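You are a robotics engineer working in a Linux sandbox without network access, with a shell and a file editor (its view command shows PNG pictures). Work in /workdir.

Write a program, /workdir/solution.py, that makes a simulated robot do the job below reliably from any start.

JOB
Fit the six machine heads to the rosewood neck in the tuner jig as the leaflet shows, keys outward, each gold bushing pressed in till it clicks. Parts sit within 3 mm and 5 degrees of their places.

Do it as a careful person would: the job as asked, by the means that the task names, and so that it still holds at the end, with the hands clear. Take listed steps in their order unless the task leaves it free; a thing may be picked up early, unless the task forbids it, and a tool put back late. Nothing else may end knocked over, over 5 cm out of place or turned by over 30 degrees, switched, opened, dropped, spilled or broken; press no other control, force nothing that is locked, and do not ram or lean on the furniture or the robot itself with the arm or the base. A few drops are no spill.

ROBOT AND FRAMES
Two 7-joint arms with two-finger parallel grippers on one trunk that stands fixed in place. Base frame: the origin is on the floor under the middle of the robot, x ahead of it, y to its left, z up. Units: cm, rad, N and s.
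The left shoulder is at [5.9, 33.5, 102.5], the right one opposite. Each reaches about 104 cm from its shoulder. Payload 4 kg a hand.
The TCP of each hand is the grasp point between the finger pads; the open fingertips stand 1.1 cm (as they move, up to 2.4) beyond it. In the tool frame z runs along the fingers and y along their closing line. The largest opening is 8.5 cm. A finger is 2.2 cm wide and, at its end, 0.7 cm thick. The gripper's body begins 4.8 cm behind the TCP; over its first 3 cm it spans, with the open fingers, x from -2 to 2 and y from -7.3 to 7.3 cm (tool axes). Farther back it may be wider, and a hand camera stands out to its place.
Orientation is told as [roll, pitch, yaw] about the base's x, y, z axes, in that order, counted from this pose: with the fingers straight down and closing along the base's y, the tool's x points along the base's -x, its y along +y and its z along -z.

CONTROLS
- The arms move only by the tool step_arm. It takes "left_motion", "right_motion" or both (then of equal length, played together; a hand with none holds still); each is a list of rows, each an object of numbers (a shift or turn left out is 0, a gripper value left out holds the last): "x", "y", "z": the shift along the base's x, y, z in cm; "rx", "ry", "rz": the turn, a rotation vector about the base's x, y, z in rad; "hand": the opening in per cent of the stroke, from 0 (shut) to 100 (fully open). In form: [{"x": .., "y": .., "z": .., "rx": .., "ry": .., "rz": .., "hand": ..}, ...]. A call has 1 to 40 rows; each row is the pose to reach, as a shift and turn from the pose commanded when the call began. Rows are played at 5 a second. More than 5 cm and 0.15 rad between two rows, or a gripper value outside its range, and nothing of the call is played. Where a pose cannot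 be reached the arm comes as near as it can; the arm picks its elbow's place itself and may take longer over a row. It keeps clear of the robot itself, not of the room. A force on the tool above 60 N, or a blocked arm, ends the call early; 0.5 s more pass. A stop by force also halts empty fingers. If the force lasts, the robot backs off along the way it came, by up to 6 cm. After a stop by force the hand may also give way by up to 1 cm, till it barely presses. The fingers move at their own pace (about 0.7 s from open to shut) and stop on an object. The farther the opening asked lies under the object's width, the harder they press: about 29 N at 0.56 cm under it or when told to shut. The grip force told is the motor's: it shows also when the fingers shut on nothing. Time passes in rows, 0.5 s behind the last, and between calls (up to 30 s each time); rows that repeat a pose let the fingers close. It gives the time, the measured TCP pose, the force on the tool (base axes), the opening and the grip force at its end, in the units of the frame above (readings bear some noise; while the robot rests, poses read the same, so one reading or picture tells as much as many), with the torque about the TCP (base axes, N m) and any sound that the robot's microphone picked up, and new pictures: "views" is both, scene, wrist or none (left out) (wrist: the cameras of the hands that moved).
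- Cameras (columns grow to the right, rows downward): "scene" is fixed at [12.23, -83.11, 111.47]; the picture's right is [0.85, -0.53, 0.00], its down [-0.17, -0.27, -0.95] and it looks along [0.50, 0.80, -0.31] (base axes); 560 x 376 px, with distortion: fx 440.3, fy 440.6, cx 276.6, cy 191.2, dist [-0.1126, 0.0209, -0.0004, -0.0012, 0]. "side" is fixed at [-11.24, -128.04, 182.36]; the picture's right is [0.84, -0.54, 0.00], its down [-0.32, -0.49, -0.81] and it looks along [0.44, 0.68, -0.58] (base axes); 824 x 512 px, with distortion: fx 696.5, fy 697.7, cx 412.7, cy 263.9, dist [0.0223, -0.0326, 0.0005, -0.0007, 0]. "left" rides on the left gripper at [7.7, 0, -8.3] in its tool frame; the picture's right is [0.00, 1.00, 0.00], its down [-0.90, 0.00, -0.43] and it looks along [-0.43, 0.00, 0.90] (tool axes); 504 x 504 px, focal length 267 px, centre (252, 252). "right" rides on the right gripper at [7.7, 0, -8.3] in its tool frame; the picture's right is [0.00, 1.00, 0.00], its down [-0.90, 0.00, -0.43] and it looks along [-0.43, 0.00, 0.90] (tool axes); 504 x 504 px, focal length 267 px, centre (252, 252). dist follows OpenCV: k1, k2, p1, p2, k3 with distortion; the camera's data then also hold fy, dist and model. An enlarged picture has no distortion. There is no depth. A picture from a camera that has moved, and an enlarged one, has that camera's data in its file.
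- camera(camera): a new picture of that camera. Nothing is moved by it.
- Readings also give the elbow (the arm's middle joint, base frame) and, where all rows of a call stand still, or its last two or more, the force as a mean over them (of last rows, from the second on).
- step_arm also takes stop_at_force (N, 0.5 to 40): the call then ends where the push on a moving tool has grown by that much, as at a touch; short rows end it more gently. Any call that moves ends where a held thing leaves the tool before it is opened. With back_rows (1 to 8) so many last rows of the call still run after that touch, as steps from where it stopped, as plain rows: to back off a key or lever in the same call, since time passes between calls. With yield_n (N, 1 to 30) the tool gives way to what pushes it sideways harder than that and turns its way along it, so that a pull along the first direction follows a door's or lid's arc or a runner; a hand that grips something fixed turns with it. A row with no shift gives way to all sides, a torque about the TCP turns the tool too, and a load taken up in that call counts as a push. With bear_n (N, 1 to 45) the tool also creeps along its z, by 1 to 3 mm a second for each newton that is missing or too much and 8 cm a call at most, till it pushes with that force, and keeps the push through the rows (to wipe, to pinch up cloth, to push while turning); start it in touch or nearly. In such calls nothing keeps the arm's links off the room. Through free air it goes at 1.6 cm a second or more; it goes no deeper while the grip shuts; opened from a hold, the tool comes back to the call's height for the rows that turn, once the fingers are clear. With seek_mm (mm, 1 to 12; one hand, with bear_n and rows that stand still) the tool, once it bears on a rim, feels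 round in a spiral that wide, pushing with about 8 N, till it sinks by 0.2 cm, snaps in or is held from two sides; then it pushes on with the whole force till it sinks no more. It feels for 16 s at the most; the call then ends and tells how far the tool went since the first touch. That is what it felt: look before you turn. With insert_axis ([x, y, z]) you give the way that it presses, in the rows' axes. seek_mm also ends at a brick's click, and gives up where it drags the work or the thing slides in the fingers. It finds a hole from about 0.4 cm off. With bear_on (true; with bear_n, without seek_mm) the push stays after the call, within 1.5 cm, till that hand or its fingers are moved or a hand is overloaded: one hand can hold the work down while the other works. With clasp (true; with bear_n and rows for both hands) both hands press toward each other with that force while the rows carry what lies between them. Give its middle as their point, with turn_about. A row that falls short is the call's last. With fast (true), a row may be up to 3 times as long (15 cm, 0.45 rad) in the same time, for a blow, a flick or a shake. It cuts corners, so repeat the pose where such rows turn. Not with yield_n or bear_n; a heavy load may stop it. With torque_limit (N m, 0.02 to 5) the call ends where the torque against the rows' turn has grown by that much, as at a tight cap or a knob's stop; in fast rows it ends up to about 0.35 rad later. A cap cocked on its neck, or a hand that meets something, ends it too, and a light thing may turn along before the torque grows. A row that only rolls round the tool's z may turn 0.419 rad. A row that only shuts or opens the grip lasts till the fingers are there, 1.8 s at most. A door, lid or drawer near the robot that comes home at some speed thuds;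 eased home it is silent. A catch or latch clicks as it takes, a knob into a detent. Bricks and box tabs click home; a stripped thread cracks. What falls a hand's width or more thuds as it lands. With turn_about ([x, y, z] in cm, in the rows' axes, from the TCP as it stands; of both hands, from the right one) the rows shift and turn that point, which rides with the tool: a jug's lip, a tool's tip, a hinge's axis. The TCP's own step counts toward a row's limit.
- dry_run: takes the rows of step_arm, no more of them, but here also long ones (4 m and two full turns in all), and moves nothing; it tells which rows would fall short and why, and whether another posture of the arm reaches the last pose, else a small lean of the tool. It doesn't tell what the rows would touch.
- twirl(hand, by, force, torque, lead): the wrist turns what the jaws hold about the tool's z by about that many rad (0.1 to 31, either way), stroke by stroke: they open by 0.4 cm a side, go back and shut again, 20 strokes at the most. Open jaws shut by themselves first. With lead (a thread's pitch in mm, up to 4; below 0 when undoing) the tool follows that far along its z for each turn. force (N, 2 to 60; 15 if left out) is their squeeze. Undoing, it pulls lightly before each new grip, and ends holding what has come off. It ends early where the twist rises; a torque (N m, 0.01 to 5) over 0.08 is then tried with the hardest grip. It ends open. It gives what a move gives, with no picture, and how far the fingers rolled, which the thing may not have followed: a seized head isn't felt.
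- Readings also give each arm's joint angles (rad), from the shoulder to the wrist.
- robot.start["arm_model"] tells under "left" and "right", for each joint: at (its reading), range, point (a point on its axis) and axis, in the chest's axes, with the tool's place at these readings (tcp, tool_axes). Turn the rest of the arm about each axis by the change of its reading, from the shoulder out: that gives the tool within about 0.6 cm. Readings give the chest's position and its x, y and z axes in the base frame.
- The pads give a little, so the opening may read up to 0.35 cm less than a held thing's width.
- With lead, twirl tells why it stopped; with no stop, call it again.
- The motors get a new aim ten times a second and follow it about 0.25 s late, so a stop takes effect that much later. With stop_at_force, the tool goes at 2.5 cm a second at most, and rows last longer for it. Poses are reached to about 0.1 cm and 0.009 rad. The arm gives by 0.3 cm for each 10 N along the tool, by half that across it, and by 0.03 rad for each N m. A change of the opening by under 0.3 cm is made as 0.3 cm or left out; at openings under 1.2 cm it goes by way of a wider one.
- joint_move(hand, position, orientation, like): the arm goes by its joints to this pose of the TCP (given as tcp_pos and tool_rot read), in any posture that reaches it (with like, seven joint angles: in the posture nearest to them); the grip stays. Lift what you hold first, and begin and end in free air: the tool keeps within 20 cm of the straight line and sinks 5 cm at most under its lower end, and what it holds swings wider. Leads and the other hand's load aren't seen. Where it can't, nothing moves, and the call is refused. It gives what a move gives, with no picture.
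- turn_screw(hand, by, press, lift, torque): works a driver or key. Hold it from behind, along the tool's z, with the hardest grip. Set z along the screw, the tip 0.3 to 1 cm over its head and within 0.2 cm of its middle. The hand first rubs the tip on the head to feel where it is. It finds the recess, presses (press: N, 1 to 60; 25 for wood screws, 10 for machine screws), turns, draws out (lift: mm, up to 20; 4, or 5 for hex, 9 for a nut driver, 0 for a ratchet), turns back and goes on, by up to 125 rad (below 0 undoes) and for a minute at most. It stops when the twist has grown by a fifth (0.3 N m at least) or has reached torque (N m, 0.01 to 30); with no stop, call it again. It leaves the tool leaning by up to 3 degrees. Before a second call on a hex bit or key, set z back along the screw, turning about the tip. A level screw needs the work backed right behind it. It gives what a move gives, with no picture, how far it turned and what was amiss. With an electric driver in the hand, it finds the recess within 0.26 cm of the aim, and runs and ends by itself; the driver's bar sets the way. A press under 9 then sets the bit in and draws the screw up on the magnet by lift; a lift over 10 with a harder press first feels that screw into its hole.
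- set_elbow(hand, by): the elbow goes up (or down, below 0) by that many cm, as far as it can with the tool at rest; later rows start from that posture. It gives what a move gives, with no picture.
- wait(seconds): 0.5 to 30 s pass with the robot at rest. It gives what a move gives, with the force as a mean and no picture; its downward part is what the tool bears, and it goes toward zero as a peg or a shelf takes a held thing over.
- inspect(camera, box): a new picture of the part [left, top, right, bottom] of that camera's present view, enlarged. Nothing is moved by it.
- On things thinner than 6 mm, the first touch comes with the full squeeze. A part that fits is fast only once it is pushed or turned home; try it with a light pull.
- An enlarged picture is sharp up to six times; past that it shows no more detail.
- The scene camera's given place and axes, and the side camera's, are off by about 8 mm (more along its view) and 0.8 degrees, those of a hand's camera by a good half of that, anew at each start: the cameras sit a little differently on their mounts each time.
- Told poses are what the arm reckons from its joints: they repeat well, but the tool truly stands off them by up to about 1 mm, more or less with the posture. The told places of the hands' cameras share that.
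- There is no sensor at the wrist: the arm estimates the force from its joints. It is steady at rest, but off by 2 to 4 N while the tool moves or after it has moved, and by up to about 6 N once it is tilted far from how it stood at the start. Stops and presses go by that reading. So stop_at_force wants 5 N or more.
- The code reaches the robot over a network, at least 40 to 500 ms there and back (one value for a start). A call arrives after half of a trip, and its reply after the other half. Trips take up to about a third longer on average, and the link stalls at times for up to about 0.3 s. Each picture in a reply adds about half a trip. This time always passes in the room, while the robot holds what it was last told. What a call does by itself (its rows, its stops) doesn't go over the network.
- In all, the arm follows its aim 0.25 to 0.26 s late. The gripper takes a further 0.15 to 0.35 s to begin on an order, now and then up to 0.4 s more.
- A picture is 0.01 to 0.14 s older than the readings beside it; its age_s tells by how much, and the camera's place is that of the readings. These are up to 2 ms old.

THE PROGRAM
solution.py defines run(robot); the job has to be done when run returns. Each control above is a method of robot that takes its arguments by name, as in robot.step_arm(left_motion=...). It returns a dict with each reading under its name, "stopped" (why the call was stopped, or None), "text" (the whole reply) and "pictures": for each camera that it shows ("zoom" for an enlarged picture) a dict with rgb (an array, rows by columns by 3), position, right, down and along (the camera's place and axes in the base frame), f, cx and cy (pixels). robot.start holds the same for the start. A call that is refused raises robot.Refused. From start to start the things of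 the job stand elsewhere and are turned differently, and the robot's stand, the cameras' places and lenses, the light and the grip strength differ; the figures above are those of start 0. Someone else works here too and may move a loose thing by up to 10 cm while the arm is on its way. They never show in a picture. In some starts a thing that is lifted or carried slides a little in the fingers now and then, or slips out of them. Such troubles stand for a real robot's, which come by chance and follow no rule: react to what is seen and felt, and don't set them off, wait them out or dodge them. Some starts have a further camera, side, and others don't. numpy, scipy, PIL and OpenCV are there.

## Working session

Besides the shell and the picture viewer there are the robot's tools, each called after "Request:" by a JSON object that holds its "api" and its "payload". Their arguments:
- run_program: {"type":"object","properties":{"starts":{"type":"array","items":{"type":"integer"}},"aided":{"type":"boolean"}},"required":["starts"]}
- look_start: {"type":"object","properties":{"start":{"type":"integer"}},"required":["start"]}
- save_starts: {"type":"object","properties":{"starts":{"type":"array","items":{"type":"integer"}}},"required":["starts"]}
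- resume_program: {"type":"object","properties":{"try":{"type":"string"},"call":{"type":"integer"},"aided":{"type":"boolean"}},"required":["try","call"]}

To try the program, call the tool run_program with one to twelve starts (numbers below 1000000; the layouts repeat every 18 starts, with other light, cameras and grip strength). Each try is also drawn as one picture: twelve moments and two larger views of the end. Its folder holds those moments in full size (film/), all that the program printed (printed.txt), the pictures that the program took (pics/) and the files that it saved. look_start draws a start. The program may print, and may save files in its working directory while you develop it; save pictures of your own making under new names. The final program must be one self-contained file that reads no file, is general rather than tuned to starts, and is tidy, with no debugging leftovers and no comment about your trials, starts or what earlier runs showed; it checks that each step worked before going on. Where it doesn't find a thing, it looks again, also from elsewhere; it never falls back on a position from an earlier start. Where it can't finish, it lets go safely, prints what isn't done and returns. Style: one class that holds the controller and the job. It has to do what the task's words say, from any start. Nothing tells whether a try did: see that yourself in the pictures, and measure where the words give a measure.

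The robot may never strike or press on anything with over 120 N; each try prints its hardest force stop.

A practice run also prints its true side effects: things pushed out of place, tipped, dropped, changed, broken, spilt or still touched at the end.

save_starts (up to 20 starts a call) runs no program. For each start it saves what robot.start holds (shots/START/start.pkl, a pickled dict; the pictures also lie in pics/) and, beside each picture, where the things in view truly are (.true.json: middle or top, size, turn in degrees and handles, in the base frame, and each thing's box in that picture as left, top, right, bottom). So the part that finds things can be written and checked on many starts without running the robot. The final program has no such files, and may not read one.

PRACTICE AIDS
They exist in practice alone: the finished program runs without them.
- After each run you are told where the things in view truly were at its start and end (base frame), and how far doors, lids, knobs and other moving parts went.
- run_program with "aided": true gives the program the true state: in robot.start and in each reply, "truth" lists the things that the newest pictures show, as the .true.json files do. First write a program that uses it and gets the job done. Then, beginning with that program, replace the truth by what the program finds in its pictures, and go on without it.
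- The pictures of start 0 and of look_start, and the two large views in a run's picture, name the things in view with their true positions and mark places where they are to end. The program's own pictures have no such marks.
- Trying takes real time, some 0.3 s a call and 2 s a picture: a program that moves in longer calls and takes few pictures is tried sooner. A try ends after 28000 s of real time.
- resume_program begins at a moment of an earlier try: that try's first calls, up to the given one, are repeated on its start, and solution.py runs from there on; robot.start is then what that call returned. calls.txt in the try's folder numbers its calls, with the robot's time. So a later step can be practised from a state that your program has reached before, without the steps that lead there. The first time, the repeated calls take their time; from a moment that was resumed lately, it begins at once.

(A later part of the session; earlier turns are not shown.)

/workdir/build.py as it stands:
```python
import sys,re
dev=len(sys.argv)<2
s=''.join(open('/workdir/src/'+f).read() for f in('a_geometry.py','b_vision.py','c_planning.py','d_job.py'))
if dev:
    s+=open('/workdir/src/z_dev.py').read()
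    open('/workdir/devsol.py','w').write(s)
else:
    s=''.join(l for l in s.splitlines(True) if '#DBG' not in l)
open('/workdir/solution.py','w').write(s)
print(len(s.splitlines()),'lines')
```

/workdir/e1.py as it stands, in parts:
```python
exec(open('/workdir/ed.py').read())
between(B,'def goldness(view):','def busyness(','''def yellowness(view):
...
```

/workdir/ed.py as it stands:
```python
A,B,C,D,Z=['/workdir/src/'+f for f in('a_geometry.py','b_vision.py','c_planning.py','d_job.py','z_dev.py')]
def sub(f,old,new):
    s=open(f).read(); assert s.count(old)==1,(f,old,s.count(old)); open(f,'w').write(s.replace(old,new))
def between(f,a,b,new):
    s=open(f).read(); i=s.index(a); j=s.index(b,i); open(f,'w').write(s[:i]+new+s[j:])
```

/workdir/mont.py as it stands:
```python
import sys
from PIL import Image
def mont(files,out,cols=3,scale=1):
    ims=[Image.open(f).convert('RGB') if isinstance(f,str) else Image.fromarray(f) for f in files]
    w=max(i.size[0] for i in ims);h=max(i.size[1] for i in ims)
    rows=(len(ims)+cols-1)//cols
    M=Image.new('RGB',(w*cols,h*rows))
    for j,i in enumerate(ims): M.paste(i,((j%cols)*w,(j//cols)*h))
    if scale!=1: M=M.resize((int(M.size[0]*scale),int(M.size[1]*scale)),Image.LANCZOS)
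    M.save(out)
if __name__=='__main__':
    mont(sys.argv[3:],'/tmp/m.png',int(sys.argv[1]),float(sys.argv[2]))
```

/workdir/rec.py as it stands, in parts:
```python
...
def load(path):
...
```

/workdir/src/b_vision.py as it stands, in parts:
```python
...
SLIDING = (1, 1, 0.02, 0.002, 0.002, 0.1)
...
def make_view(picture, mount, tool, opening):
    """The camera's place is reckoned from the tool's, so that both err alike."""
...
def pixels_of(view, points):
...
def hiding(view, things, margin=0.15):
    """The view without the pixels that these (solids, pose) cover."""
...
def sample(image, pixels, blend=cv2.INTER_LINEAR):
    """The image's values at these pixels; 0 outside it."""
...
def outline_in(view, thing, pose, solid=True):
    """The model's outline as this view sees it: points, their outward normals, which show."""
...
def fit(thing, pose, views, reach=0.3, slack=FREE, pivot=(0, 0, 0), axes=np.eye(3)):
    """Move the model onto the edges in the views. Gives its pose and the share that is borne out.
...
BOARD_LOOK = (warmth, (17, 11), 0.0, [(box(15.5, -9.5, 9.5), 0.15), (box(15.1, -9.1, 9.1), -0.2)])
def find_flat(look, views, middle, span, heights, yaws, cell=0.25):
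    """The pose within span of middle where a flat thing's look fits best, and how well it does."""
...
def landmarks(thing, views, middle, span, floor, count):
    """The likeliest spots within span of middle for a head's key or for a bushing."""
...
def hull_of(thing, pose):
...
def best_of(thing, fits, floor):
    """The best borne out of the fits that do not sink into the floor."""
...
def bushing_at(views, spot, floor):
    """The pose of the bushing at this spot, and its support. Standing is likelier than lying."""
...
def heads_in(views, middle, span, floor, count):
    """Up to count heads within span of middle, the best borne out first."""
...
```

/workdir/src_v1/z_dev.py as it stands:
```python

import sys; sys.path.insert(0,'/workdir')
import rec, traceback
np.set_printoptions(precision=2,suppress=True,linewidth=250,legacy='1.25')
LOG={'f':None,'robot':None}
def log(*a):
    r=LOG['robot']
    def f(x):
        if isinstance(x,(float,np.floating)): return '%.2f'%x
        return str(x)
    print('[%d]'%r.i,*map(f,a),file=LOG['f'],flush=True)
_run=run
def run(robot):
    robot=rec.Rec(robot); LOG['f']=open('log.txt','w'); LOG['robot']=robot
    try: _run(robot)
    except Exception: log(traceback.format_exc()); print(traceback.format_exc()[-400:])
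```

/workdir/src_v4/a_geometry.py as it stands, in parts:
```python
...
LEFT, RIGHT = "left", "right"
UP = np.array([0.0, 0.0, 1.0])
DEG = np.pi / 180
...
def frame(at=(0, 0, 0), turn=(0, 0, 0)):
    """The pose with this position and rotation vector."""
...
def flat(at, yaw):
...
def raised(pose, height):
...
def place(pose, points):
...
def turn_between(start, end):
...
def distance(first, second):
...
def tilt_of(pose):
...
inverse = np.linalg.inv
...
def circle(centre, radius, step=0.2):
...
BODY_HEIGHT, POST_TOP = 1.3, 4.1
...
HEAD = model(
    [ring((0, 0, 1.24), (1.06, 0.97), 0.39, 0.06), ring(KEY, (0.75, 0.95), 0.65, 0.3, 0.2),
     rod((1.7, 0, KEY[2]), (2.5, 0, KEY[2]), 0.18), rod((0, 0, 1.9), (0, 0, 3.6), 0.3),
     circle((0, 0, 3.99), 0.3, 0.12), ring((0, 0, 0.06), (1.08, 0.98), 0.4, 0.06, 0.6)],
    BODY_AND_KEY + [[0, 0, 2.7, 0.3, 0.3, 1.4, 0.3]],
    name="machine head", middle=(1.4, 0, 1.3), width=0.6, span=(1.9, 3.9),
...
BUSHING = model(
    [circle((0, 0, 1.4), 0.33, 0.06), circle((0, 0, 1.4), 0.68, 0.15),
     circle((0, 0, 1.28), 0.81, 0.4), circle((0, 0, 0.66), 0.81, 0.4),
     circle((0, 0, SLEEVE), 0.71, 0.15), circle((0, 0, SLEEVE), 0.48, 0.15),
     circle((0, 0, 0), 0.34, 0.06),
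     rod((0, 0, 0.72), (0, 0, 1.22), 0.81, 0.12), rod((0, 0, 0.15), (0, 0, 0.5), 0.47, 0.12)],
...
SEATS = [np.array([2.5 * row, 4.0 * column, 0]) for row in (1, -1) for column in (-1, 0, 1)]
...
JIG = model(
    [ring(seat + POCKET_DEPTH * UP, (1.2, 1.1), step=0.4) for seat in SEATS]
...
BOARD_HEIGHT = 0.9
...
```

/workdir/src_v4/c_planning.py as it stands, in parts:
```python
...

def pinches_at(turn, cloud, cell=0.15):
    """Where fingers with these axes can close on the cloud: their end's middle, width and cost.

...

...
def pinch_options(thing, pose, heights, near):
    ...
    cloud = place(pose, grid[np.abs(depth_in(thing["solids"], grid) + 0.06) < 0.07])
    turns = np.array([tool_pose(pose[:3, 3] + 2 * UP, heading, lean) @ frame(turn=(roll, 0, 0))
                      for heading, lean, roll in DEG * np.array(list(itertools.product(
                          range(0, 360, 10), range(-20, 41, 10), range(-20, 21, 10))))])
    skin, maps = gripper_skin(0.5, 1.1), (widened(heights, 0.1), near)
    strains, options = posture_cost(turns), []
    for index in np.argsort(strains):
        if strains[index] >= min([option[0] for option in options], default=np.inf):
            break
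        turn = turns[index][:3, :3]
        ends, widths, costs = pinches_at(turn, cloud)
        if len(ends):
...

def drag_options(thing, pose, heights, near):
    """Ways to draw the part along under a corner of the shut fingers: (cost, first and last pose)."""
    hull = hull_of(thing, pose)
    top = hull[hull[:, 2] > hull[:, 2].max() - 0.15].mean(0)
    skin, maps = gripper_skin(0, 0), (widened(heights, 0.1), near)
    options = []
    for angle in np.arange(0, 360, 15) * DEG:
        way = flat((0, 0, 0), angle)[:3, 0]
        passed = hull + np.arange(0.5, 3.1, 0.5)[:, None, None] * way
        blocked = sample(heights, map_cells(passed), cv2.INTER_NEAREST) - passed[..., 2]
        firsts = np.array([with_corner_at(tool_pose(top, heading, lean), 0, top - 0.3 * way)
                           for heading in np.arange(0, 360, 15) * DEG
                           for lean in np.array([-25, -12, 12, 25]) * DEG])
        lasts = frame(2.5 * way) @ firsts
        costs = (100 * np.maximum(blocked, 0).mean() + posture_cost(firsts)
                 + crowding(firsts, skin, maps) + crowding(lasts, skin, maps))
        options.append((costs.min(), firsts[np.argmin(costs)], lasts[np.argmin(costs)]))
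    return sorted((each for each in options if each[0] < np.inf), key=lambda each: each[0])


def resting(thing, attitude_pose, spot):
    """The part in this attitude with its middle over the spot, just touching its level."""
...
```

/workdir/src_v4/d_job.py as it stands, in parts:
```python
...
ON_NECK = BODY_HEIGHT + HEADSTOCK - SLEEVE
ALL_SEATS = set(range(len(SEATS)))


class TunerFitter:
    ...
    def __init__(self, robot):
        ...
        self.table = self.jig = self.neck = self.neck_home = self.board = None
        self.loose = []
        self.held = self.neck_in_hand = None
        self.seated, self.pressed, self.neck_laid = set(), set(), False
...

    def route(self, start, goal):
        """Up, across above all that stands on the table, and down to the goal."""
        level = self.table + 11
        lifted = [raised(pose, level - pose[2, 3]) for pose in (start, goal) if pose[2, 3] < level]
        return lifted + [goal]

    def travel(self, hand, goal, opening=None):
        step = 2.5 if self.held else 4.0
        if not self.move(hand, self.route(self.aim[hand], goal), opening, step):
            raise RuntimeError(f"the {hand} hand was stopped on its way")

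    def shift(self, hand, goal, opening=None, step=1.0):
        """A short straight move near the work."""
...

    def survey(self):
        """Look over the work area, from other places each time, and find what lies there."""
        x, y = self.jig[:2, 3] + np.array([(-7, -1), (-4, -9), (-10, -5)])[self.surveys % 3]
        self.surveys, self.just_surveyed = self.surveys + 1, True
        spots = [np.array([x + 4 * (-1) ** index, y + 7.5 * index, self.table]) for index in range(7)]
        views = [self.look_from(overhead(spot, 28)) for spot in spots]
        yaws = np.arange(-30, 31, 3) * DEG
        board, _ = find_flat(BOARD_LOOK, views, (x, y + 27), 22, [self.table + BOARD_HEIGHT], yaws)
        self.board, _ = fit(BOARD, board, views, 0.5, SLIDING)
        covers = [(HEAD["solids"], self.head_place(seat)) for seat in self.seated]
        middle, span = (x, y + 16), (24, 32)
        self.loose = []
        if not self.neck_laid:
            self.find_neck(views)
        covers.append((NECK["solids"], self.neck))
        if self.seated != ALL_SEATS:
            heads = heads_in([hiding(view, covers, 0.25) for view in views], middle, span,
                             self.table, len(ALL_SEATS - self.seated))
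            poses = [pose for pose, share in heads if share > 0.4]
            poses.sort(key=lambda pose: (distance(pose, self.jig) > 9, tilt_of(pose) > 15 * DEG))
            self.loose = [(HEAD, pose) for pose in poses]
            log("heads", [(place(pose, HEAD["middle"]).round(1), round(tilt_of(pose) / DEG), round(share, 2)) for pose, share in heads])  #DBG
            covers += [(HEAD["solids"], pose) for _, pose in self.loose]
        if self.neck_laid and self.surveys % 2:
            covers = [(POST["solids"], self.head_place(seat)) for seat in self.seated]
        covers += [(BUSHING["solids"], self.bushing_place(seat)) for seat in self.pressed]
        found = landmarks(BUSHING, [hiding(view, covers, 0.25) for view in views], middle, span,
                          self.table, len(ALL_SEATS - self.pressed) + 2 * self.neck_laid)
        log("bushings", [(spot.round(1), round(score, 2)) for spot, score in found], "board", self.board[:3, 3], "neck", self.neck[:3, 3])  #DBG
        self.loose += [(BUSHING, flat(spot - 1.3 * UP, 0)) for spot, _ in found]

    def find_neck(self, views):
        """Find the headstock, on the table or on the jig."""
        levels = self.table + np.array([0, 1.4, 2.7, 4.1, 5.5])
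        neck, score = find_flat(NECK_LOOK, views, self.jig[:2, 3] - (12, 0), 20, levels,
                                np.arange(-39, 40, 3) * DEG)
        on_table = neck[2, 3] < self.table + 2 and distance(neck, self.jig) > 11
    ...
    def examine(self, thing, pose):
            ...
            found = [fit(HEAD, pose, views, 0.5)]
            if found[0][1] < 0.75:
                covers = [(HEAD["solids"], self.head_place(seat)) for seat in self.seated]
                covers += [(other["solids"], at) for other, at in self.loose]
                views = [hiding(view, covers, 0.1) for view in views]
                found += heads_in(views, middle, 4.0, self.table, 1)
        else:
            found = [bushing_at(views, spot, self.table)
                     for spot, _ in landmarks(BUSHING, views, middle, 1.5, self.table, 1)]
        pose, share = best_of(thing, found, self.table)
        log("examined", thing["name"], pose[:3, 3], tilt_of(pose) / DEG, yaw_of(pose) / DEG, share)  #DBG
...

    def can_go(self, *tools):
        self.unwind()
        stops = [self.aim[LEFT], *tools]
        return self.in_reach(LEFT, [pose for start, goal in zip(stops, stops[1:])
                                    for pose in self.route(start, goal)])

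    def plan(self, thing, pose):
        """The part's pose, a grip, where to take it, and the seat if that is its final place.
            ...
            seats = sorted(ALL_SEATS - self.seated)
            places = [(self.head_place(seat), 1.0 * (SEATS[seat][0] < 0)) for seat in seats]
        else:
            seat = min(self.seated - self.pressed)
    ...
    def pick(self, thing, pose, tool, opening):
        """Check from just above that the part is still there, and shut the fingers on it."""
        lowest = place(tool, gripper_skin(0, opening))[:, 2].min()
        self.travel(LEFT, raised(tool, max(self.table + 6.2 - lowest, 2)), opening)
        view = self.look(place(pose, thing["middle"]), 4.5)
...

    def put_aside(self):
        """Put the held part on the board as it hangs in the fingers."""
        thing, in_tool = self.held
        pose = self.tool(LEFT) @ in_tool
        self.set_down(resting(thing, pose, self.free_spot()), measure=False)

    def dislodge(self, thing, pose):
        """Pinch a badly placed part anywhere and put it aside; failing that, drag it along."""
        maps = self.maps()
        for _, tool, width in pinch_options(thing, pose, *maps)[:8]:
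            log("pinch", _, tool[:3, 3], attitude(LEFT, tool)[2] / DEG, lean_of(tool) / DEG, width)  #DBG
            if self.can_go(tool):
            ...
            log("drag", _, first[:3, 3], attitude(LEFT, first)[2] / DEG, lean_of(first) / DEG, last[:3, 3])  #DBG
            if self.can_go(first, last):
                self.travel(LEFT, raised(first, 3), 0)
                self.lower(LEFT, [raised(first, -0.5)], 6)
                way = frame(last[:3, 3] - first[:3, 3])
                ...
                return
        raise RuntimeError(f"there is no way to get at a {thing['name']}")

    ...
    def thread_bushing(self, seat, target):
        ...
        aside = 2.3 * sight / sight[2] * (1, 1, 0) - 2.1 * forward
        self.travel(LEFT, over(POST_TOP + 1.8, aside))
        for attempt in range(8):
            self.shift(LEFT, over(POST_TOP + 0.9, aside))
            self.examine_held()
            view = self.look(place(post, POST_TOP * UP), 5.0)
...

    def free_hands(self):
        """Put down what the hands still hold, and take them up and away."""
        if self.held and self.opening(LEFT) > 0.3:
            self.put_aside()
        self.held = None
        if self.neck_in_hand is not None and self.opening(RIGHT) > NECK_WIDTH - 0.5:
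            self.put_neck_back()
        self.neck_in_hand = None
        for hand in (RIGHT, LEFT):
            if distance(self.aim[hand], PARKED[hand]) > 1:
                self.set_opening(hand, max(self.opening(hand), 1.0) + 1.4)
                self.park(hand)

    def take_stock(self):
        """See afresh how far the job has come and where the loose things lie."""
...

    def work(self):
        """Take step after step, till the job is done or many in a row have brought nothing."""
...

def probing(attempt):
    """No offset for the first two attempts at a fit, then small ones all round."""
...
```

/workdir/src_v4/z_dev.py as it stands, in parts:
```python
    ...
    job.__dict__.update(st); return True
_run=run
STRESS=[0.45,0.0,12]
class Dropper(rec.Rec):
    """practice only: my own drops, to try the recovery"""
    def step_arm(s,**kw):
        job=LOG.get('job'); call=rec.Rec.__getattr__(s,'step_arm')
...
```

```bash
cd /workdir && cat > e2.py <<'EOF'
exec(open('/workdir/ed.py').read())
sub(D,'''        self.loose = []
        self.held = self.neck_in_hand = None''','''        self.loose, self.tried = [], []
        self.held = self.neck_in_hand = None''')
between(D,'    def route(self, start, goal):','    def travel(','''    def route(self, start, goal):
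        """Up, across just above all that stands on the table, and down to the goal."""
        hang = 4.5
        if self.held:
            thing, in_tool = self.held
            hang = max(3.2, *(tool[2, 3] - hull_of(thing, tool @ in_tool)[:, 2].min()
                              for tool in [start] + path_between(LEFT, start, goal, 50, 0.3)))
        level = self.table + 6.5 + hang
        lifted = [raised(pose, level - pose[2, 3]) for pose in (start, goal) if pose[2, 3] < level]
        return lifted + [goal]

''')
between(D,'    def survey(self):','    def find_neck(','''    def survey(self):
        """Look over the work area, from other places each time, and find what lies there."""
        x, y = self.jig[:2, 3] + np.array([(-7, -1), (-4, -9), (-10, -5)])[self.surveys % 3]
        self.surveys, self.just_surveyed = self.surveys + 1, True
        spots = [(x + 4 * (-1) ** index, y + 7.5 * index, self.table) for index in range(7)]
        views = [self.look_from(overhead(np.array(spot), 28)) for spot in spots]
        yaws = np.arange(-30, 31, 3) * DEG
        board, _ = find_flat(BOARD_LOOK, views, (x, y + 27), 22, [self.table + BOARD_HEIGHT], yaws)
        self.board, _ = fit(BOARD, board, views, 0.5, SLIDING)
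        if not self.neck_laid:
            self.find_neck(views)
        area = ((x, y + 16), (24, 32), self.table)
        self.loose = []
        if self.seated != ALL_SEATS:
            heads = heads_in(self.without_known(views), *area, len(ALL_SEATS - self.seated))
            poses = [pose for pose, share in heads if share > 0.4]
            poses.sort(key=lambda pose: (distance(pose, self.jig) > 9, tilt_of(pose) > 15 * DEG))
            self.loose = [(HEAD, pose) for pose in poses]
            log("heads", [(place(pose, HEAD["middle"]).round(1), round(tilt_of(pose) / DEG), round(share, 2)) for pose, share in heads])  #DBG
        views = self.without_known(views)
        if not self.neck_laid:
            views = [hiding(view, [(JIG["solids"][1:2], self.jig), (NECK["solids"], self.neck)])
                     for view in views]
        found = landmarks(BUSHING, views, *area, len(ALL_SEATS - self.pressed) + self.neck_laid)
        log("bushings", [(spot.round(1), round(score, 2)) for spot, score in found], "board", self.board[:3, 3], "neck", self.neck[:3, 3])  #DBG
        self.loose += [(BUSHING, flat(spot - 1.3 * UP, 0)) for spot, _ in found]

    def without_known(self, views):
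        """The views without the small parts whose poses are known."""
        shown = HEAD["solids"][[1, 4]] if self.neck_laid else HEAD["solids"]
        covers = [(shown, self.head_place(seat)) for seat in self.seated]
        covers += [(HEAD["solids"], pose) for thing, pose in self.loose if thing is HEAD]
        covers += [(BUSHING["solids"], self.bushing_place(seat)) for seat in self.pressed]
        return [hiding(view, covers, 0.2) for view in views]

''')
between(D,'''            if found[0][1] < 0.75:
''','        pose, share = best_of(thing','''            if found[0][1] < 0.75:
                found += heads_in(self.without_known(views), middle, 4.0, self.table, 1)
        else:
            views = self.without_known(views)
            found = [bushing_at(views, spot, self.table)
                     for spot, _ in landmarks(BUSHING, views, middle, 1.5, self.table, 2)]
''')
sub(D,'''    def can_go(self, *tools):
        self.unwind()
''','''    def can_go(self, *tools):
        """Whether the left hand reaches these poses, and has not tried the first one in vain."""
        if any(distance(tools[0], tried) < 0.6
               and np.linalg.norm(turn_between(tools[0], tried)) < 0.3 for tried in self.tried):
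            return False
        self.unwind()
''')
sub(D,'''            places = [(self.head_place(seat), 1.0 * (SEATS[seat][0] < 0)) for seat in seats]
''','''            nearness = np.array([SEATS[seat] @ (-0.2, 0.1, 0) for seat in seats])
            places = list(zip(map(self.head_place, seats), nearness - nearness.min()))
''')
sub(D,'''        lowest = place(tool, gripper_skin(0, opening))[:, 2].min()
''','''        self.tried.append(tool)
        lowest = place(tool, gripper_skin(0, opening))[:, 2].min()
''')
between(D,'    def put_aside(self):','    def dislodge(','''    def put_aside(self):
        """Put the held part on the board, tilted as it hangs in the fingers."""
        thing, in_tool = self.held
        spot, pose = self.free_spot(), self.tool(LEFT) @ in_tool
        targets = np.array([resting(thing, flat(spot, yaw) @ pose, spot)
                            for yaw in np.arange(0, 360, 30) * DEG])
        tools, width = targets @ inverse(in_tool), self.opening(LEFT)
        near = crowding(raised(tools, 0.5), gripper_skin(width, width + 1.2), self.maps())
        self.set_down(targets[np.argmin(strain(LEFT, tools) + np.minimum(near, 9))], measure=False)

''')
sub(D,'''            if self.can_go(first, last):
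''','''            if self.can_go(first, last):
                self.tried.append(first)
''')
sub(D,'''        raise RuntimeError(f"there is no way to get at''','''        self.tried = []
        raise RuntimeError(f"there is no way to get at''')
sub(D,'''        self.travel(LEFT, over(POST_TOP + 1.8, aside))
        for attempt in range(8):
''','''        beyond_tip = place(self.jig, (0, 10, 0)) - post[:3, 3]
        self.travel(LEFT, over(POST_TOP + 1.1, beyond_tip))
        for attempt in range(8):
''')
sub(D,'''            self.shift(LEFT, over(POST_TOP + 0.9, aside))
''','''            self.shift(LEFT, over(POST_TOP + 0.9, aside))
''')
between(D,'    def free_hands(self):','    def take_stock(','''    def free_hands(self):
        """Put down what the hands still hold, and take them up and away."""
        if self.held and self.opening(LEFT) > 0.3:
            self.put_aside()
        self.held = None
        if self.neck_in_hand is not None and self.opening(RIGHT) > NECK_WIDTH - 0.5:
            self.put_neck_back()
        self.neck_in_hand = None
        for hand in (RIGHT, LEFT):
            if distance(self.aim[hand], PARKED[hand]) > 1:
                self.set_opening(hand, max(self.opening(hand), 1.0) + 1.4)
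                self.park(hand)

''')
between(D,'    def work(self):','def probing(','''    def attempt(self, step):
        """Take the step, and tell whether it went well."""
        try:
            step()
            return True
        except (RuntimeError, ValueError, self.robot.Refused) as trouble:
            print("Looking afresh:", trouble)
            log("TROUBLE", trouble, traceback.format_exc() if isinstance(trouble, ValueError) else "")  #DBG
            self.detours = 0
            return False

    def work(self):
        """Take step after step, till the job is done or many in a row have brought nothing."""
        in_order, best, in_vain = False, 0, 0
        in_order = restore(self)  #DBG
        while not self.finished and in_vain < 24:
            in_order = in_order or self.attempt(self.free_hands) and self.attempt(self.take_stock)
            in_order = in_order and self.attempt(self.next_step)
            progress, in_vain = len(self.seated) + self.neck_laid + len(self.pressed), in_vain + 1
            if progress > best:
                best, in_vain, self.tried = progress, 0, []
        hands_free = any(self.attempt(self.free_hands) for _ in range(3))
        print("Done." if self.finished and hands_free else "Not done.",
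              f"Machine heads in their pockets: {len(self.seated)} of 6.",
              f"Neck laid over the posts: {'yes' if self.neck_laid else 'no'}.",
              f"Bushings pressed in: {len(self.pressed)} of 6.",
              f"Hands clear: {'yes' if hands_free else 'no'}.")


''')
sub(Z,'''_run=run
''','''_run=run
_print=print
def print(*a,**k):
    if not str(a[0]).startswith('Looking'): _print(*a,**k)
''')
EOF
python3 e2.py && python3 build.py && ls runs/016_start17/state_* runs/016_start8/state_* runs/016_start14/state_* | tr '\n' ' '; tail -3 runs/016_start17/calls.txt
```

```text
1747 lines
runs/016_start14/state_130.pkl runs/016_start14/state_148.pkl runs/016_start14/state_185.pkl runs/016_start14/state_204.pkl runs/016_start14/state_224.pkl runs/016_start14/state_259.pkl runs/016_start14/state_296.pkl runs/016_start14/state_334.pkl runs/016_start14/state_369.pkl runs/016_start14/state_37.pkl runs/016_start14/state_398.pkl runs/016_start14/state_427.pkl runs/016_start14/state_456.pkl runs/016_start14/state_485.pkl runs/016_start14/state_514.pkl runs/016_start14/state_543.pkl runs/016_start14/state_56.pkl runs/016_start14/state_572.pkl runs/016_start14/state_601.pkl runs/016_start14/state_630.pkl runs/016_start14/state_75.pkl runs/016_start14/state_94.pkl runs/016_start17/state_1016.pkl runs/016_start17/state_1063.pkl runs/016_start17/state_1092.pkl runs/016_start17/state_113.pkl runs/016_start17/state_1139.pkl runs/016_start17/state_1180.pkl runs/016_start17/state_1227.pkl runs/016_start17/state_148.pkl runs/016_start17/state_166.pkl runs/016_start17/state_186.pkl runs/016_start17/state_223.pkl runs/016_start17/state_242.pkl runs/016_start17/state_261.pkl runs/016_start17/state_296.pkl runs/016_start17/state_331.pkl runs/016_start17/state_367.pkl runs/016_start17/state_37.pkl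 runs/016_start17/state_386.pkl runs/016_start17/state_404.pkl runs/016_start17/state_423.pkl runs/016_start17/state_443.pkl runs/016_start17/state_470.pkl runs/016_start17/state_497.pkl runs/016_start17/state_524.pkl runs/016_start17/state_559.pkl runs/016_start17/state_56.pkl runs/016_start17/state_652.pkl runs/016_start17/state_679.pkl runs/016_start17/state_706.pkl runs/016_start17/state_741.pkl runs/016_start17/state_77.pkl runs/016_start17/state_776.pkl runs/016_start17/state_823.pkl runs/016_start17/state_852.pkl runs/016_start17/state_899.pkl runs/016_start17/state_940.pkl runs/016_start17/state_987.pkl runs/016_start8/state_109.pkl runs/016_start8/state_130.pkl runs/016_start8/state_165.pkl runs/016_start8/state_202.pkl runs/016_start8/state_240.pkl runs/016_start8/state_274.pkl runs/016_start8/state_310.pkl runs/016_start8/state_345.pkl runs/016_start8/state_37.pkl runs/016_start8/state_387.pkl runs/016_start8/state_419.pkl runs/016_start8/state_449.pkl runs/016_start8/state_474.pkl runs/016_start8/state_503.pkl runs/016_start8/state_544.pkl runs/016_start8/state_585.pkl runs/016_start8/state_627.pkl runs/016_start8/state_668.pkl runs/016_start8/state_709.pkl runs/016_start8/state_74.pkl runs/016_start8/state_751.pkl runs/016_start8/state_792.pkl runs/016_start8/state_834.pkl runs/016_start8/state_875.pkl runs/016_start8/state_916.pkl runs/016_start8/state_957.pkl runs/016_start8/state_998.pkl 1234 2189.4 s step_arm
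1235 2191.4 s step_arm
1236 2195.2 s joint_move
```

```bash
cd /workdir && sed -i 's/^STRESS=.*/STRESS=[0.0,0.0,0]/' src/z_dev.py && python3 build.py && echo /workdir/runs/016_start17/state_776.pkl > resume.txt && sed -n 770,778p runs/016_start17/calls.txt
```

```text
1747 lines
770 1414.8 s camera
771 1416.8 s step_arm
772 1417.1 s camera
773 1418.9 s step_arm
774 1419.2 s camera
775 1421.0 s step_arm
776 1421.4 s camera
777 1425.1 s step_arm
778 1425.5 s inspect
```

Request:
{"api": "resume_program", "payload": {"try": "016_start17", "call": 776, "aided": true}}

```text
start 17: the program ran to its end; ended at 2672 s after 732 calls; force stops 0; side effects: none; picture: runs/018_start17/film.png
truly, at the start (base frame, cm): tuner jig middle [73.0, -26.5, 76.0], turned -90.0 degrees; rosewood neck middle [54.0, -30.5, 75.3], turned -90.0 degrees; machine head middle [57.5, 21.6, 76.9], turned -86.0 degrees; machine head middle [64.2, 23.6, 76.9], turned -44.0 degrees; machine head middle [53.0, 6.4, 76.9], turned 91.0 degrees; machine head middle [64.6, 6.8, 76.9], turned -88.0 degrees; machine head middle [58.5, 11.1, 76.9], turned -102.0 degrees; machine head middle [65.8, 15.0, 76.9], turned -127.0 degrees; gold bushing middle [58.7, 4.7, 74.7], turned -124.0 degrees; gold bushing middle [71.3, 7.6, 75.6], turned -136.0 degrees; gold bushing middle [76.0, 17.5, 75.6], turned -139.0 degrees; gold bushing middle [81.0, 21.5, 75.6], turned 180.0 degrees; gold bushing middle [75.3, 24.2, 75.6], turned -3.0 degrees; gold bushing middle [81.8, 13.5, 75.6], turned 76.0 degrees; tuner board middle [68.5, 15.5, 74.9], turned -90.0 degrees; grey t-shirt middle [66.5, 40.6, 78.1], its own corners (two of the hem, then the upper outer ends) [[52.9, 45.0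, 74.2], [66.5, 42.4, 74.1], [57.9, 32.9, 74.3], [59.5, 48.4, 74.1]], the middle of its top edge [80.4, 39.7, 74.9], 13% lying open
truly, at the end (base frame, cm): tuner jig middle [73.0, -26.5, 76.0], turned -90.0 degrees; rosewood neck middle [72.9, -27.3, 78.0], turned -90.0 degrees; machine head middle [76.9, -4.2, 77.4], turned -90.0 degrees; machine head middle [69.0, -12.2, 77.4], turned 90.0 degrees; machine head middle [69.0, -8.2, 77.4], turned 91.0 degrees; machine head middle [69.0, -4.2, 77.4], turned 90.0 degrees; machine head middle [76.9, -8.2, 77.4], turned -91.0 degrees; machine head middle [76.9, -12.2, 77.4], turned -91.0 degrees; gold bushing middle [68.0, -6.8, 76.1], turned -26.0 degrees; gold bushing middle [75.4, -4.2, 78.2], turned 172.0 degrees; gold bushing middle [75.4, -8.2, 78.2], turned 116.0 degrees; gold bushing middle [75.4, -12.2, 78.2], turned 115.0 degrees; gold bushing middle [70.4, -8.2, 78.2], turned -115.0 degrees; gold bushing middle [70.4, -12.2, 78.2], turned 20.0 degrees; grey t-shirt middle [66.5, 40.6, 78.1], its own corners (two of the hem, then the upper outer ends) [[52.9, 45.0, 74.2], [66.5, 42.4, 74.1], [57.9, 32.9, 74.3], [59.5, 48.4, 74.1]], the middle of its top edge [80.4, 39.7, 74.9], 13% lying open; tuner board middle [68.5, 15.5, 74.9], turned -90.0 degrees
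Not done. Machine heads in their pockets: 6 of 6. Neck laid over the posts: yes. Bushings pressed in: 5 of 6. Hands clear: yes.
```

```bash
cd /workdir; grep -v " move \| dry \|truth\| check \| refit \| park \|option" runs/018_start17/log.txt | sed 's/  */ /g' | cut -c1-170 | head -120
```

```text
[0] CHECKPOINT [0, 1, 2, 3, 4, 5] True [0, 1, 2, 3]
[6] examined bushing [68.22 -6.04 76.2 ] 90.56 -0.21 0.68
[6] TROUBLE there is no way to get at a bushing 
[7] grip left 9.93 8.53 None [-1.0, -0.3, 0.8] []
[29] bushings [(array([75. , -3.2, 78.3]), 0.21), (array([67.7, -7.2, 75.5]), 0.2), (array([73.7, -3.5, 78.7]), 0.14)] board [68.5 15.54 74.86] neck [72.95 -8.23 76.69]
[29] CHECKPOINT [0, 1, 2, 3, 4, 5] True [0, 1, 2, 3]
[35] examined bushing [73.93 -3.52 78.38] 0.00 0.00 0.69
[38] hover [0.08 0.04 0. ] 0.74
[40] grip left 0 1.48 None [-1.0, -0.5, 1.8] []
[43] held [0.44 0.01 2.2 ] [ 0.01 -0.03 0.02] [ 0.08 0.07 -0. ] 0.85
[44] post [0.06 0. 0. ] 0.78
[46] thread 0 -0.03
[47] threaded 0.01
[48] grip left 2.68 2.72 None [-1.3, -0.4, 0.6] []
[51] on post [-0.14 0.09 0.09] 0.71
[53] grip left 0.90 0.80 None [-1.4, 0.4, -0.8] []
[54] press 28 True 0.03 0.80
[55] grip left 2.60 2.60 None [-1.7, -0.4, -0.9] []
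[56] CHECKPOINT [0, 1, 2, 3, 4, 5] True [0, 1, 2, 3, 4]
[62] examined bushing [68.28 -6.11 76.21] 89.01 -2.90 0.67
[62] TROUBLE there is no way to get at a bushing 
[63] grip left 9.93 8.53 None [-1.3, 0.5, 0.7] []
[85] bushings [(array([67.7, -7.3, 75.5]), 0.19)] board [68.5 15.51 74.87] neck [72.94 -8.26 76.7 ]
[85] CHECKPOINT [0, 1, 2, 3, 4, 5] True [0, 1, 2, 3, 4]
[91] examined bushing [68.26 -6.13 76.17] 88.65 -3.44 0.73
[91] TROUBLE there is no way to get at a bushing 
[92] grip left 9.93 8.53 None [-0.9, 1.1, 1.5] []
[114] bushings [(array([67.7, -6.7, 76.2]), 0.2), (array([ 92.2, -22. , 80.1]), 0.1)] board [68.52 15.53 74.87] neck [72.95 -8.25 76.68]
[114] CHECKPOINT [0, 1, 2, 3, 4, 5] True [0, 1, 2, 3, 4]
[120] examined bushing [68.27 -6.12 76.17] 87.72 -2.72 0.69
[120] TROUBLE there is no way to get at a bushing 
[121] grip left 9.93 8.53 None [-1.7, 0.5, 0.1] []
[143] bushings [(array([67.7, -6.8, 76.2]), 0.21)] board [68.52 15.53 74.86] neck [72.96 -8.26 76.66]
[143] CHECKPOINT [0, 1, 2, 3, 4, 5] True [0, 1, 2, 3, 4]
[149] examined bushing [68.28 -6.12 76.16] 88.16 -2.65 0.67
[149] TROUBLE there is no way to get at a bushing 
[150] grip left 9.93 8.53 None [-1.2, 0.2, 0.0] []
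[172] bushings [(array([67.7, -7.5, 75.2]), 0.19)] board [68.51 15.53 74.87] neck [72.97 -8.23 76.65]
[172] CHECKPOINT [0, 1, 2, 3, 4, 5] True [0, 1, 2, 3, 4]
[178] examined bushing [68.26 -6.14 76.29] 88.72 -2.80 0.71
[178] TROUBLE there is no way to get at a bushing 
[179] grip left 9.93 8.53 None [-1.1, 0.2, 1.3] []
[201] bushings [(array([67.7, -6.7, 76.2]), 0.2), (array([ 92.4, -22.2, 79.7]), 0.1)] board [68.49 15.52 74.87] neck [72.94 -8.24 76.66]
[201] CHECKPOINT [0, 1, 2, 3, 4, 5] True [0, 1, 2, 3, 4]
[207] examined bushing [68.27 -6.12 76.24] 87.98 -2.73 0.68
[207] TROUBLE there is no way to get at a bushing 
[208] grip left 9.93 8.53 None [-2.5, -0.4, 0.0] []
[230] bushings [(array([67.7, -7.3, 75.5]), 0.19), (array([75. , -3.3, 78.7]), 0.08)] board [68.51 15.54 74.86] neck [72.96 -8.27 76.66]
[230] CHECKPOINT [0, 1, 2, 3, 4, 5] True [0, 1, 2, 3, 4]
[236] examined bushing [68.26 -6.13 76.12] 89.29 -3.18 0.67
[236] TROUBLE there is no way to get at a bushing 
[237] grip left 9.93 8.53 None [-1.5, -0.8, -0.1] []
[259] bushings [(array([67.7, -7.5, 75.2]), 0.19)] board [68.52 15.52 74.87] neck [72.95 -8.24 76.66]
[259] CHECKPOINT [0, 1, 2, 3, 4, 5] True [0, 1, 2, 3, 4]
[265] examined bushing [68.25 -6.13 76.13] 90.08 -2.87 0.67
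[265] TROUBLE there is no way to get at a bushing 
[266] grip left 9.93 8.53 None [-0.4, 0.9, -1.0] []
[288] bushings [(array([67.7, -6.8, 76.2]), 0.2), (array([ 92.4, -22.3, 79.7]), 0.11)] board [68.5 15.52 74.86] neck [72.94 -8.27 76.66]
[288] CHECKPOINT [0, 1, 2, 3, 4, 5] True [0, 1, 2, 3, 4]
[294] examined bushing [68.27 -6.14 76.21] 87.93 -2.91 0.71
[294] TROUBLE there is no way to get at a bushing 
[295] grip left 9.93 8.53 None [-1.1, 1.0, 0.7] []
[317] bushings [(array([67.7, -6.7, 76.2]), 0.21)] board [68.51 15.55 74.86] neck [72.96 -8.25 76.67]
[317] CHECKPOINT [0, 1, 2, 3, 4, 5] True [0, 1, 2, 3, 4]
[323] examined bushing [68.29 -6.13 76.13] 87.76 -4.18 0.70
[323] TROUBLE there is no way to get at a bushing 
[324] grip left 9.93 8.53 None [-1.3, -0.2, 0.9] []
[346] bushings [(array([67.7, -7.2, 75.5]), 0.19)] board [68.5 15.53 74.86] neck [72.95 -8.24 76.68]
[346] CHECKPOINT [0, 1, 2, 3, 4, 5] True [0, 1, 2, 3, 4]
[352] examined bushing [68.28 -6.13 76.19] 89.51 -2.52 0.67
[352] TROUBLE there is no way to get at a bushing 
[353] grip left 9.93 8.53 None [-0.7, 0.5, 0.4] []
[375] bushings [(array([67.7, -6.8, 76.2]), 0.2), (array([ 92.5, -22.3, 79.7]), 0.11)] board [68.51 15.53 74.86] neck [72.96 -8.26 76.67]
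[375] CHECKPOINT [0, 1, 2, 3, 4, 5] True [0, 1, 2, 3, 4]
[381] examined bushing [68.27 -6.15 76.17] 88.08 -3.17 0.71
[381] TROUBLE there is no way to get at a bushing 
[382] grip left 9.93 8.53 None [-1.4, 0.6, 1.1] []
[404] bushings [(array([68. , -7.5, 75.5]), 0.2)] board [68.53 15.53 74.87] neck [72.95 -8.26 76.67]
[404] CHECKPOINT [0, 1, 2, 3, 4, 5] True [0, 1, 2, 3, 4]
[410] examined bushing [68.29 -6.09 76.08] 89.53 -3.98 0.67
[410] TROUBLE there is no way to get at a bushing 
[411] grip left 9.93 8.53 None [-0.3, 0.6, 1.4] []
[433] bushings [(array([67.7, -7.5, 75.2]), 0.18)] board [68.5 15.53 74.87] neck [72.94 -8.26 76.67]
[433] CHECKPOINT [0, 1, 2, 3, 4, 5] True [0, 1, 2, 3, 4]
[439] examined bushing [68.29 -6.1 76.19] 89.14 -3.04 0.71
[439] TROUBLE there is no way to get at a bushing 
[440] grip left 9.93 8.53 None [-1.5, 1.3, 0.7] []
[462] bushings [(array([67.7, -6.7, 76.2]), 0.2), (array([ 92.2, -22. , 80.1]), 0.1)] board [68.49 15.51 74.85] neck [72.94 -8.24 76.67]
[462] CHECKPOINT [0, 1, 2, 3, 4, 5] True [0, 1, 2, 3, 4]
[468] examined bushing [68.27 -6.12 76.18] 88.18 -2.60 0.66
[468] TROUBLE there is no way to get at a bushing 
[469] grip left 9.93 8.53 None [-0.1, 0.2, 0.4] []
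[491] bushings [(array([67.9, -7.5, 75.5]), 0.21)] board [68.52 15.53 74.87] neck [72.95 -8.23 76.67]
[491] CHECKPOINT [0, 1, 2, 3, 4, 5] True [0, 1, 2, 3, 4]
[497] examined bushing [68.27 -6.1 76.21] 89.85 -3.01 0.66
[497] TROUBLE there is no way to get at a bushing 
[498] grip left 9.93 8.53 None [-1.2, 0.6, 0.5] []
[520] bushings [(array([67.7, -7.3, 75.5]), 0.19)] board [68.5 15.52 74.87] neck [72.96 -8.26 76.66]
[520] CHECKPOINT [0, 1, 2, 3, 4, 5] True [0, 1, 2, 3, 4]
[526] examined bushing [68.27 -6.15 76.31] 88.42 -2.82 0.72
[526] TROUBLE there is no way to get at a bushing 
[527] grip left 9.93 8.53 None [-1.2, 0.3, 0.4] []
[549] bushings [(array([67.7, -7.2, 75.5]), 0.2), (array([ 92.2, -22. , 80.1]), 0.1)] board [68.49 15.53 74.87] neck [72.95 -8.24 76.66]
[549] CHECKPOINT [0, 1, 2, 3, 4, 5] True [0, 1, 2, 3, 4]
[555] examined bushing [68.26 -6.13 76.22] 89.39 -2.40 0.71
[555] TROUBLE there is no way to get at a bushing 
[556] grip left 9.93 8.53 None [-0.8, 1.1, 0.8] []
[578] bushings [(array([67.7, -6.8, 76.2]), 0.2)] board [68.51 15.54 74.86] neck [72.95 -8.25 76.68]
[578] CHECKPOINT [0, 1, 2, 3, 4, 5] True [0, 1, 2, 3, 4]
[584] examined bushing [68.26 -6.12 76.19] 88.46 -2.47 0.67
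[584] TROUBLE there is no way to get at a bushing 
[585] grip left 9.93 8.53 None [-1.5, 1.0, 1.0] []
[607] bushings [(array([67.7, -7.5, 75.2]), 0.2)] board [68.51 15.54 74.87] neck [72.96 -8.24 76.68]
[607] CHECKPOINT [0, 1, 2, 3, 4, 5] True [0, 1, 2, 3, 4]
[613] examined bushing [68.29 -6.11 76.22] 89.17 -2.98 0.68
[613] TROUBLE there is no way to get at a bushing 
[614] grip left 9.93 8.53 None [-1.3, 1.0, -0.7] []
[636] bushings [(array([67.7, -6.8, 76.2]), 0.2), (array([ 92.5, -22.3, 79.7]), 0.1)] board [68.49 15.54 74.87] neck [72.96 -8.26 76.68]
[636] CHECKPOINT [0, 1, 2, 3, 4, 5] True [0, 1, 2, 3, 4]
[642] examined bushing [68.27 -6.14 76.17] 87.97 -3.30 0.70
```

```bash
cd /workdir && cat > t13.py <<'EOF'
exec(open('/workdir/t12.py').read().rsplit("if __name__",1)[0])
import rec
J=state('018_start17',90)
calls=rec.load('runs/018_start17/rec.pkl')
views=[]
for i in (87,89,91):
    J.reading.update(calls[i-1][2]); views.append(make_view(calls[i][2]['pictures']['zoom'],J.mount,J.tool(LEFT),J.opening(LEFT)))
J.look_round=lambda *a:views
thing,pose=J.loose.pop(0); pose=J.examine(thing,pose); print(pose); pickle.dump(pose,open('/tmp/wedge.pkl','wb'))
print([t for t in calls[91][2]['truth'] if t['name'][0]=='g' and t['centre'][0]<69])
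H,N=J.maps()
hull=hull_of(thing,pose); top=hull[hull[:,2]>hull[:,2].max()-0.15].mean(0); print('top',top)
ims=[]
from mont import mont
for v in views:
    im=np.clip(v['rgb'],0,255).astype(np.uint8).copy(); pts,n,sh=outline_in(v,thing,pose)
    for u,w in pixels_of(v,pts[sh]): cv2.circle(im,(int(u),int(w)),1,(255,0,0),-1)
    ims.append(im)
c=map_cells(top).astype(int); sub=H[c[1]-60:c[1]+60,c[0]-60:c[0]+60]
im=cv2.applyColorMap(np.clip((sub-75)*50,0,255).astype(np.uint8),cv2.COLORMAP_JET)[...,::-1]; im=cv2.resize(im,(504,504),interpolation=cv2.INTER_NEAREST)
for p in hull: cv2.circle(im,((map_cells(p)-c+60)*4.2).astype(int).tolist(),1,(255,255,255),-1)
ims.append(im); mont(ims,'/tmp/m.png',4,.8)
print(len(drag_options(thing,pose,H,N)))
EOF
python3 t13.py
```

```text
[0] examined bushing [68.26 -6.13 76.17] 88.65 -3.44 0.73
[[ 0.89 -0.28 -0.37 68.26]
 [-0.34  0.13 -0.93 -6.13]
 [ 0.31  0.95  0.02 76.17]
 [ 0.    0.    0.    1.  ]]
[{'name': 'gold bushing', 'centre': [68.0, -6.8, 76.1], 'size': [1.6, 1.6, 1.4], 'yaw': -26.0, 'tilt': 88, 'foot_top_z': [75.1, 77.2]}]
top [67.85 -7.03 76.92]
0
```

View /tmp/m.png

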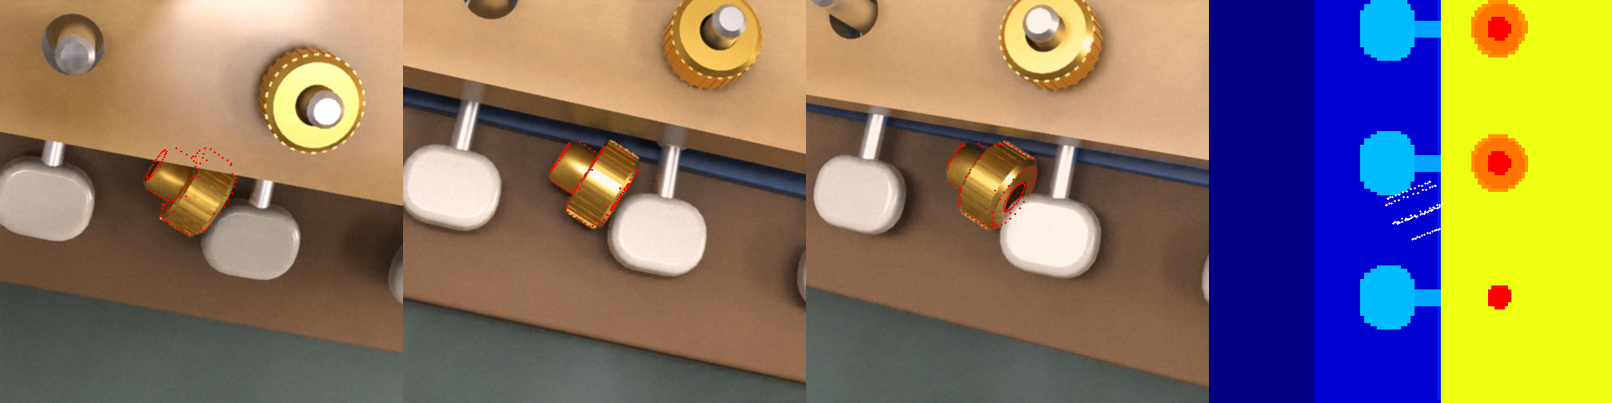

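```bash
cd /workdir && cat > e3.py <<'EOF'
exec(open('/workdir/ed.py').read())
sub(C,'''def pinches_at(turn''','''def easy_tools(point):
    """Tool poses at this point in all attitudes that the left arm can take, the easiest first."""
    angles = itertools.product(range(0, 360, 10), range(-20, 41, 10), range(-20, 21, 10))
    tools = np.array([tool_pose(point, heading, lean) @ frame(turn=(roll, 0, 0))
                      for heading, lean, roll in DEG * np.array(list(angles))])
    costs = posture_cost(tools)
    return tools[np.argsort(costs)[:np.isfinite(costs).sum()]]


def pinches_at(turn''')
between(C,'''    turns = np.array([tool_pose(pose[:3, 3] + 2 * UP''','''        ends, widths, costs''','''    skin, maps = gripper_skin(0.5, 1.1), (widened(heights, 0.1), near)
    options = []
    for tool in easy_tools(pose[:3, 3] + 2 * UP):
        if posture_cost(tool) >= min([option[0] for option in options], default=np.inf):
            break
        turn = tool[:3, :3]
''')
between(C,'def drag_options(','def resting(','''def drag_options(thing, pose, heights, near):
    """Ways to draw the part along under the shut fingertips: (cost, first and last pose)."""
    hull = hull_of(thing, pose)
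    top = hull[hull[:, 2] > hull[:, 2].max() - 0.15].mean(0)
    skin, maps = gripper_skin(0, 0), (widened(heights, 0.1), near)
    tools = np.array([with_point_at(tool, (*(-1.1, -0.7) * np.sign(tool[2, :2].round(1)),
                                           tip_reach(0)), top) for tool in easy_tools(top)[::2]])
    options = []
    for angle in np.arange(0, 360, 15) * DEG:
        way = flat((0, 0, 0), angle)[:3, 0]
        passed = hull + np.arange(0.5, 3.1, 0.5)[:, None, None] * way
        blocked = sample(heights, map_cells(passed), cv2.INTER_NEAREST) - passed[..., 2]
        firsts, lasts = frame(-0.2 * way) @ tools, frame(2.5 * way) @ tools
        costs = (100 * np.maximum(blocked, 0).mean() + posture_cost(firsts)
                 + crowding(firsts, skin, maps) + crowding(lasts, skin, maps))
        options.append((costs.min(), firsts[np.argmin(costs)], lasts[np.argmin(costs)]))
    return sorted((each for each in options if each[0] < np.inf), key=lambda each: each[0])


''')
EOF
python3 e3.py && python3 build.py && cat > t14.py <<'EOF'
exec(open('/workdir/t12.py').read().rsplit("if __name__",1)[0])
J=state('018_start17',90); J.loose=[]; pose=pickle.load(open('/tmp/wedge.pkl','rb'))
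t0=time.time(); o=drag_options(BUSHING,pose,*J.maps()); print(time.time()-t0,len(easy_tools(pose[:3,3])))
for c,f,l in o[:8]: print(round(c,2),desc(f),l[:3,3]-f[:3,3])
t0=time.time(); print(len(pinch_options(BUSHING,pose,*J.maps())),time.time()-t0)
EOF
python3 t14.py
```

```text
1752 lines
0.4562265872955322 457
2.19 [67.5  -6.5  79.56]  -73/ 40/  7 [-2.34  1.35  0.  ]
3.14 [67.52 -6.45 79.56]  -73/ 40/  7 [-2.61  0.7   0.  ]
5.7 [67.53 -6.4  79.56]  -73/ 40/  7 [-2.7  0.   0. ]
6.51 [67.47 -6.54 79.56]  -73/ 40/  7 [-1.91  1.91  0.  ]
8.51 [67.52 -6.35 79.56]  -73/ 40/  7 [-2.61 -0.7   0.  ]
14.16 [67.5  -6.3  79.56]  -73/ 40/  7 [-2.34 -1.35  0.  ]
16.06 [67.43 -6.57 79.56]  -73/ 40/  7 [-1.35  2.34  0.  ]
18.04 [67.33 -6.6  79.56]  -73/ 40/  7 [0.  2.7 0. ]
0 2.6991889476776123
```

```bash
cd /workdir && python3 - <<'EOF'
exec(open('/workdir/ed.py').read())
sub(D,'in_vain < 24:','in_vain < PATIENCE:')
sub(D,'ALL_SEATS = set(range(len(SEATS)))\n','ALL_SEATS = set(range(len(SEATS)))\nPATIENCE = 24\n')
sub(Z,'_run=run\n','_run=run\nPATIENCE=12\n')
EOF
python3 build.py; cat > q.sh <<'EOF'
# q.sh RUN [from] [to] : decisions only
awk -F'[][]' -v a=${2:-0} -v b=${3:-99999} '($2>=a && $2<=b)' runs/$1/log.txt | grep -v "${4:- dry \|truth\| check \| refit \| park \|option\| grip \| post \| thread\|CHECKP}" | grep -v " move .*\] [0-9.]*  *\[\]$" | sed 's/  */ /g' | cut -c1-170
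EOF
```

```text
1754 lines
```

Request:
{"api": "resume_program", "payload": {"try": "016_start17", "call": 776, "aided": true}}

```text
start 17: the program ran to its end; ended at 2003 s after 312 calls; force stops 0; side effects: none; picture: runs/019_start17/film.png
truly, at the start (base frame, cm): tuner jig middle [73.0, -26.5, 76.0], turned -90.0 degrees; rosewood neck middle [54.0, -30.5, 75.3], turned -90.0 degrees; machine head middle [57.5, 21.6, 76.9], turned -86.0 degrees; machine head middle [64.2, 23.6, 76.9], turned -44.0 degrees; machine head middle [53.0, 6.4, 76.9], turned 91.0 degrees; machine head middle [64.6, 6.8, 76.9], turned -88.0 degrees; machine head middle [58.5, 11.1, 76.9], turned -102.0 degrees; machine head middle [65.8, 15.0, 76.9], turned -127.0 degrees; gold bushing middle [58.7, 4.7, 74.7], turned -124.0 degrees; gold bushing middle [71.3, 7.6, 75.6], turned -136.0 degrees; gold bushing middle [76.0, 17.5, 75.6], turned -139.0 degrees; gold bushing middle [81.0, 21.5, 75.6], turned 180.0 degrees; gold bushing middle [75.3, 24.2, 75.6], turned -3.0 degrees; gold bushing middle [81.8, 13.5, 75.6], turned 76.0 degrees; tuner board middle [68.5, 15.5, 74.9], turned -90.0 degrees; grey t-shirt middle [66.5, 40.6, 78.1], its own corners (two of the hem, then the upper outer ends) [[52.9, 45.0, 74.2], [66.5, 42.4, 74.1], [57.9, 32.9, 74.3], [59.5, 48.4, 74.1]], the middle of its top edge [80.4, 39.7, 74.9], 13% lying open
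truly, at the end (base frame, cm): tuner jig middle [73.0, -26.5, 76.0], turned -90.0 degrees; rosewood neck middle [72.9, -27.3, 78.0], turned -90.0 degrees; machine head middle [77.0, -4.2, 77.4], turned -90.0 degrees; machine head middle [69.0, -12.2, 77.4], turned 90.0 degrees; machine head middle [69.0, -8.3, 77.4], turned 92.0 degrees; machine head middle [69.0, -4.2, 77.4], turned 89.0 degrees; machine head middle [77.0, -8.2, 77.4], turned -91.0 degrees; machine head middle [76.9, -12.2, 77.4], turned -91.0 degrees; gold bushing middle [70.5, -4.2, 78.2], turned -22.0 degrees; gold bushing middle [75.5, -4.2, 78.2], turned 172.0 degrees; gold bushing middle [75.5, -8.2, 78.2], turned 115.0 degrees; gold bushing middle [75.5, -12.2, 78.2], turned 115.0 degrees; gold bushing middle [70.5, -8.2, 78.2], turned -67.0 degrees; gold bushing middle [70.5, -12.2, 78.2], turned 20.0 degrees; grey t-shirt middle [66.5, 40.6, 78.1], its own corners (two of the hem, then the upper outer ends) [[52.9, 45.0, 74.2], [66.5, 42.4, 74.1], [57.9, 32.9, 74.3], [59.5, 48.4, 74.1]], the middle of its top edge [80.4, 39.7, 74.9], 13% lying open; tuner board middle [68.5, 15.5, 74.9], turned -90.0 degrees
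Done. Machine heads in their pockets: 6 of 6. Neck laid over the posts: yes. Bushings pressed in: 6 of 6. Hands clear: yes.
```

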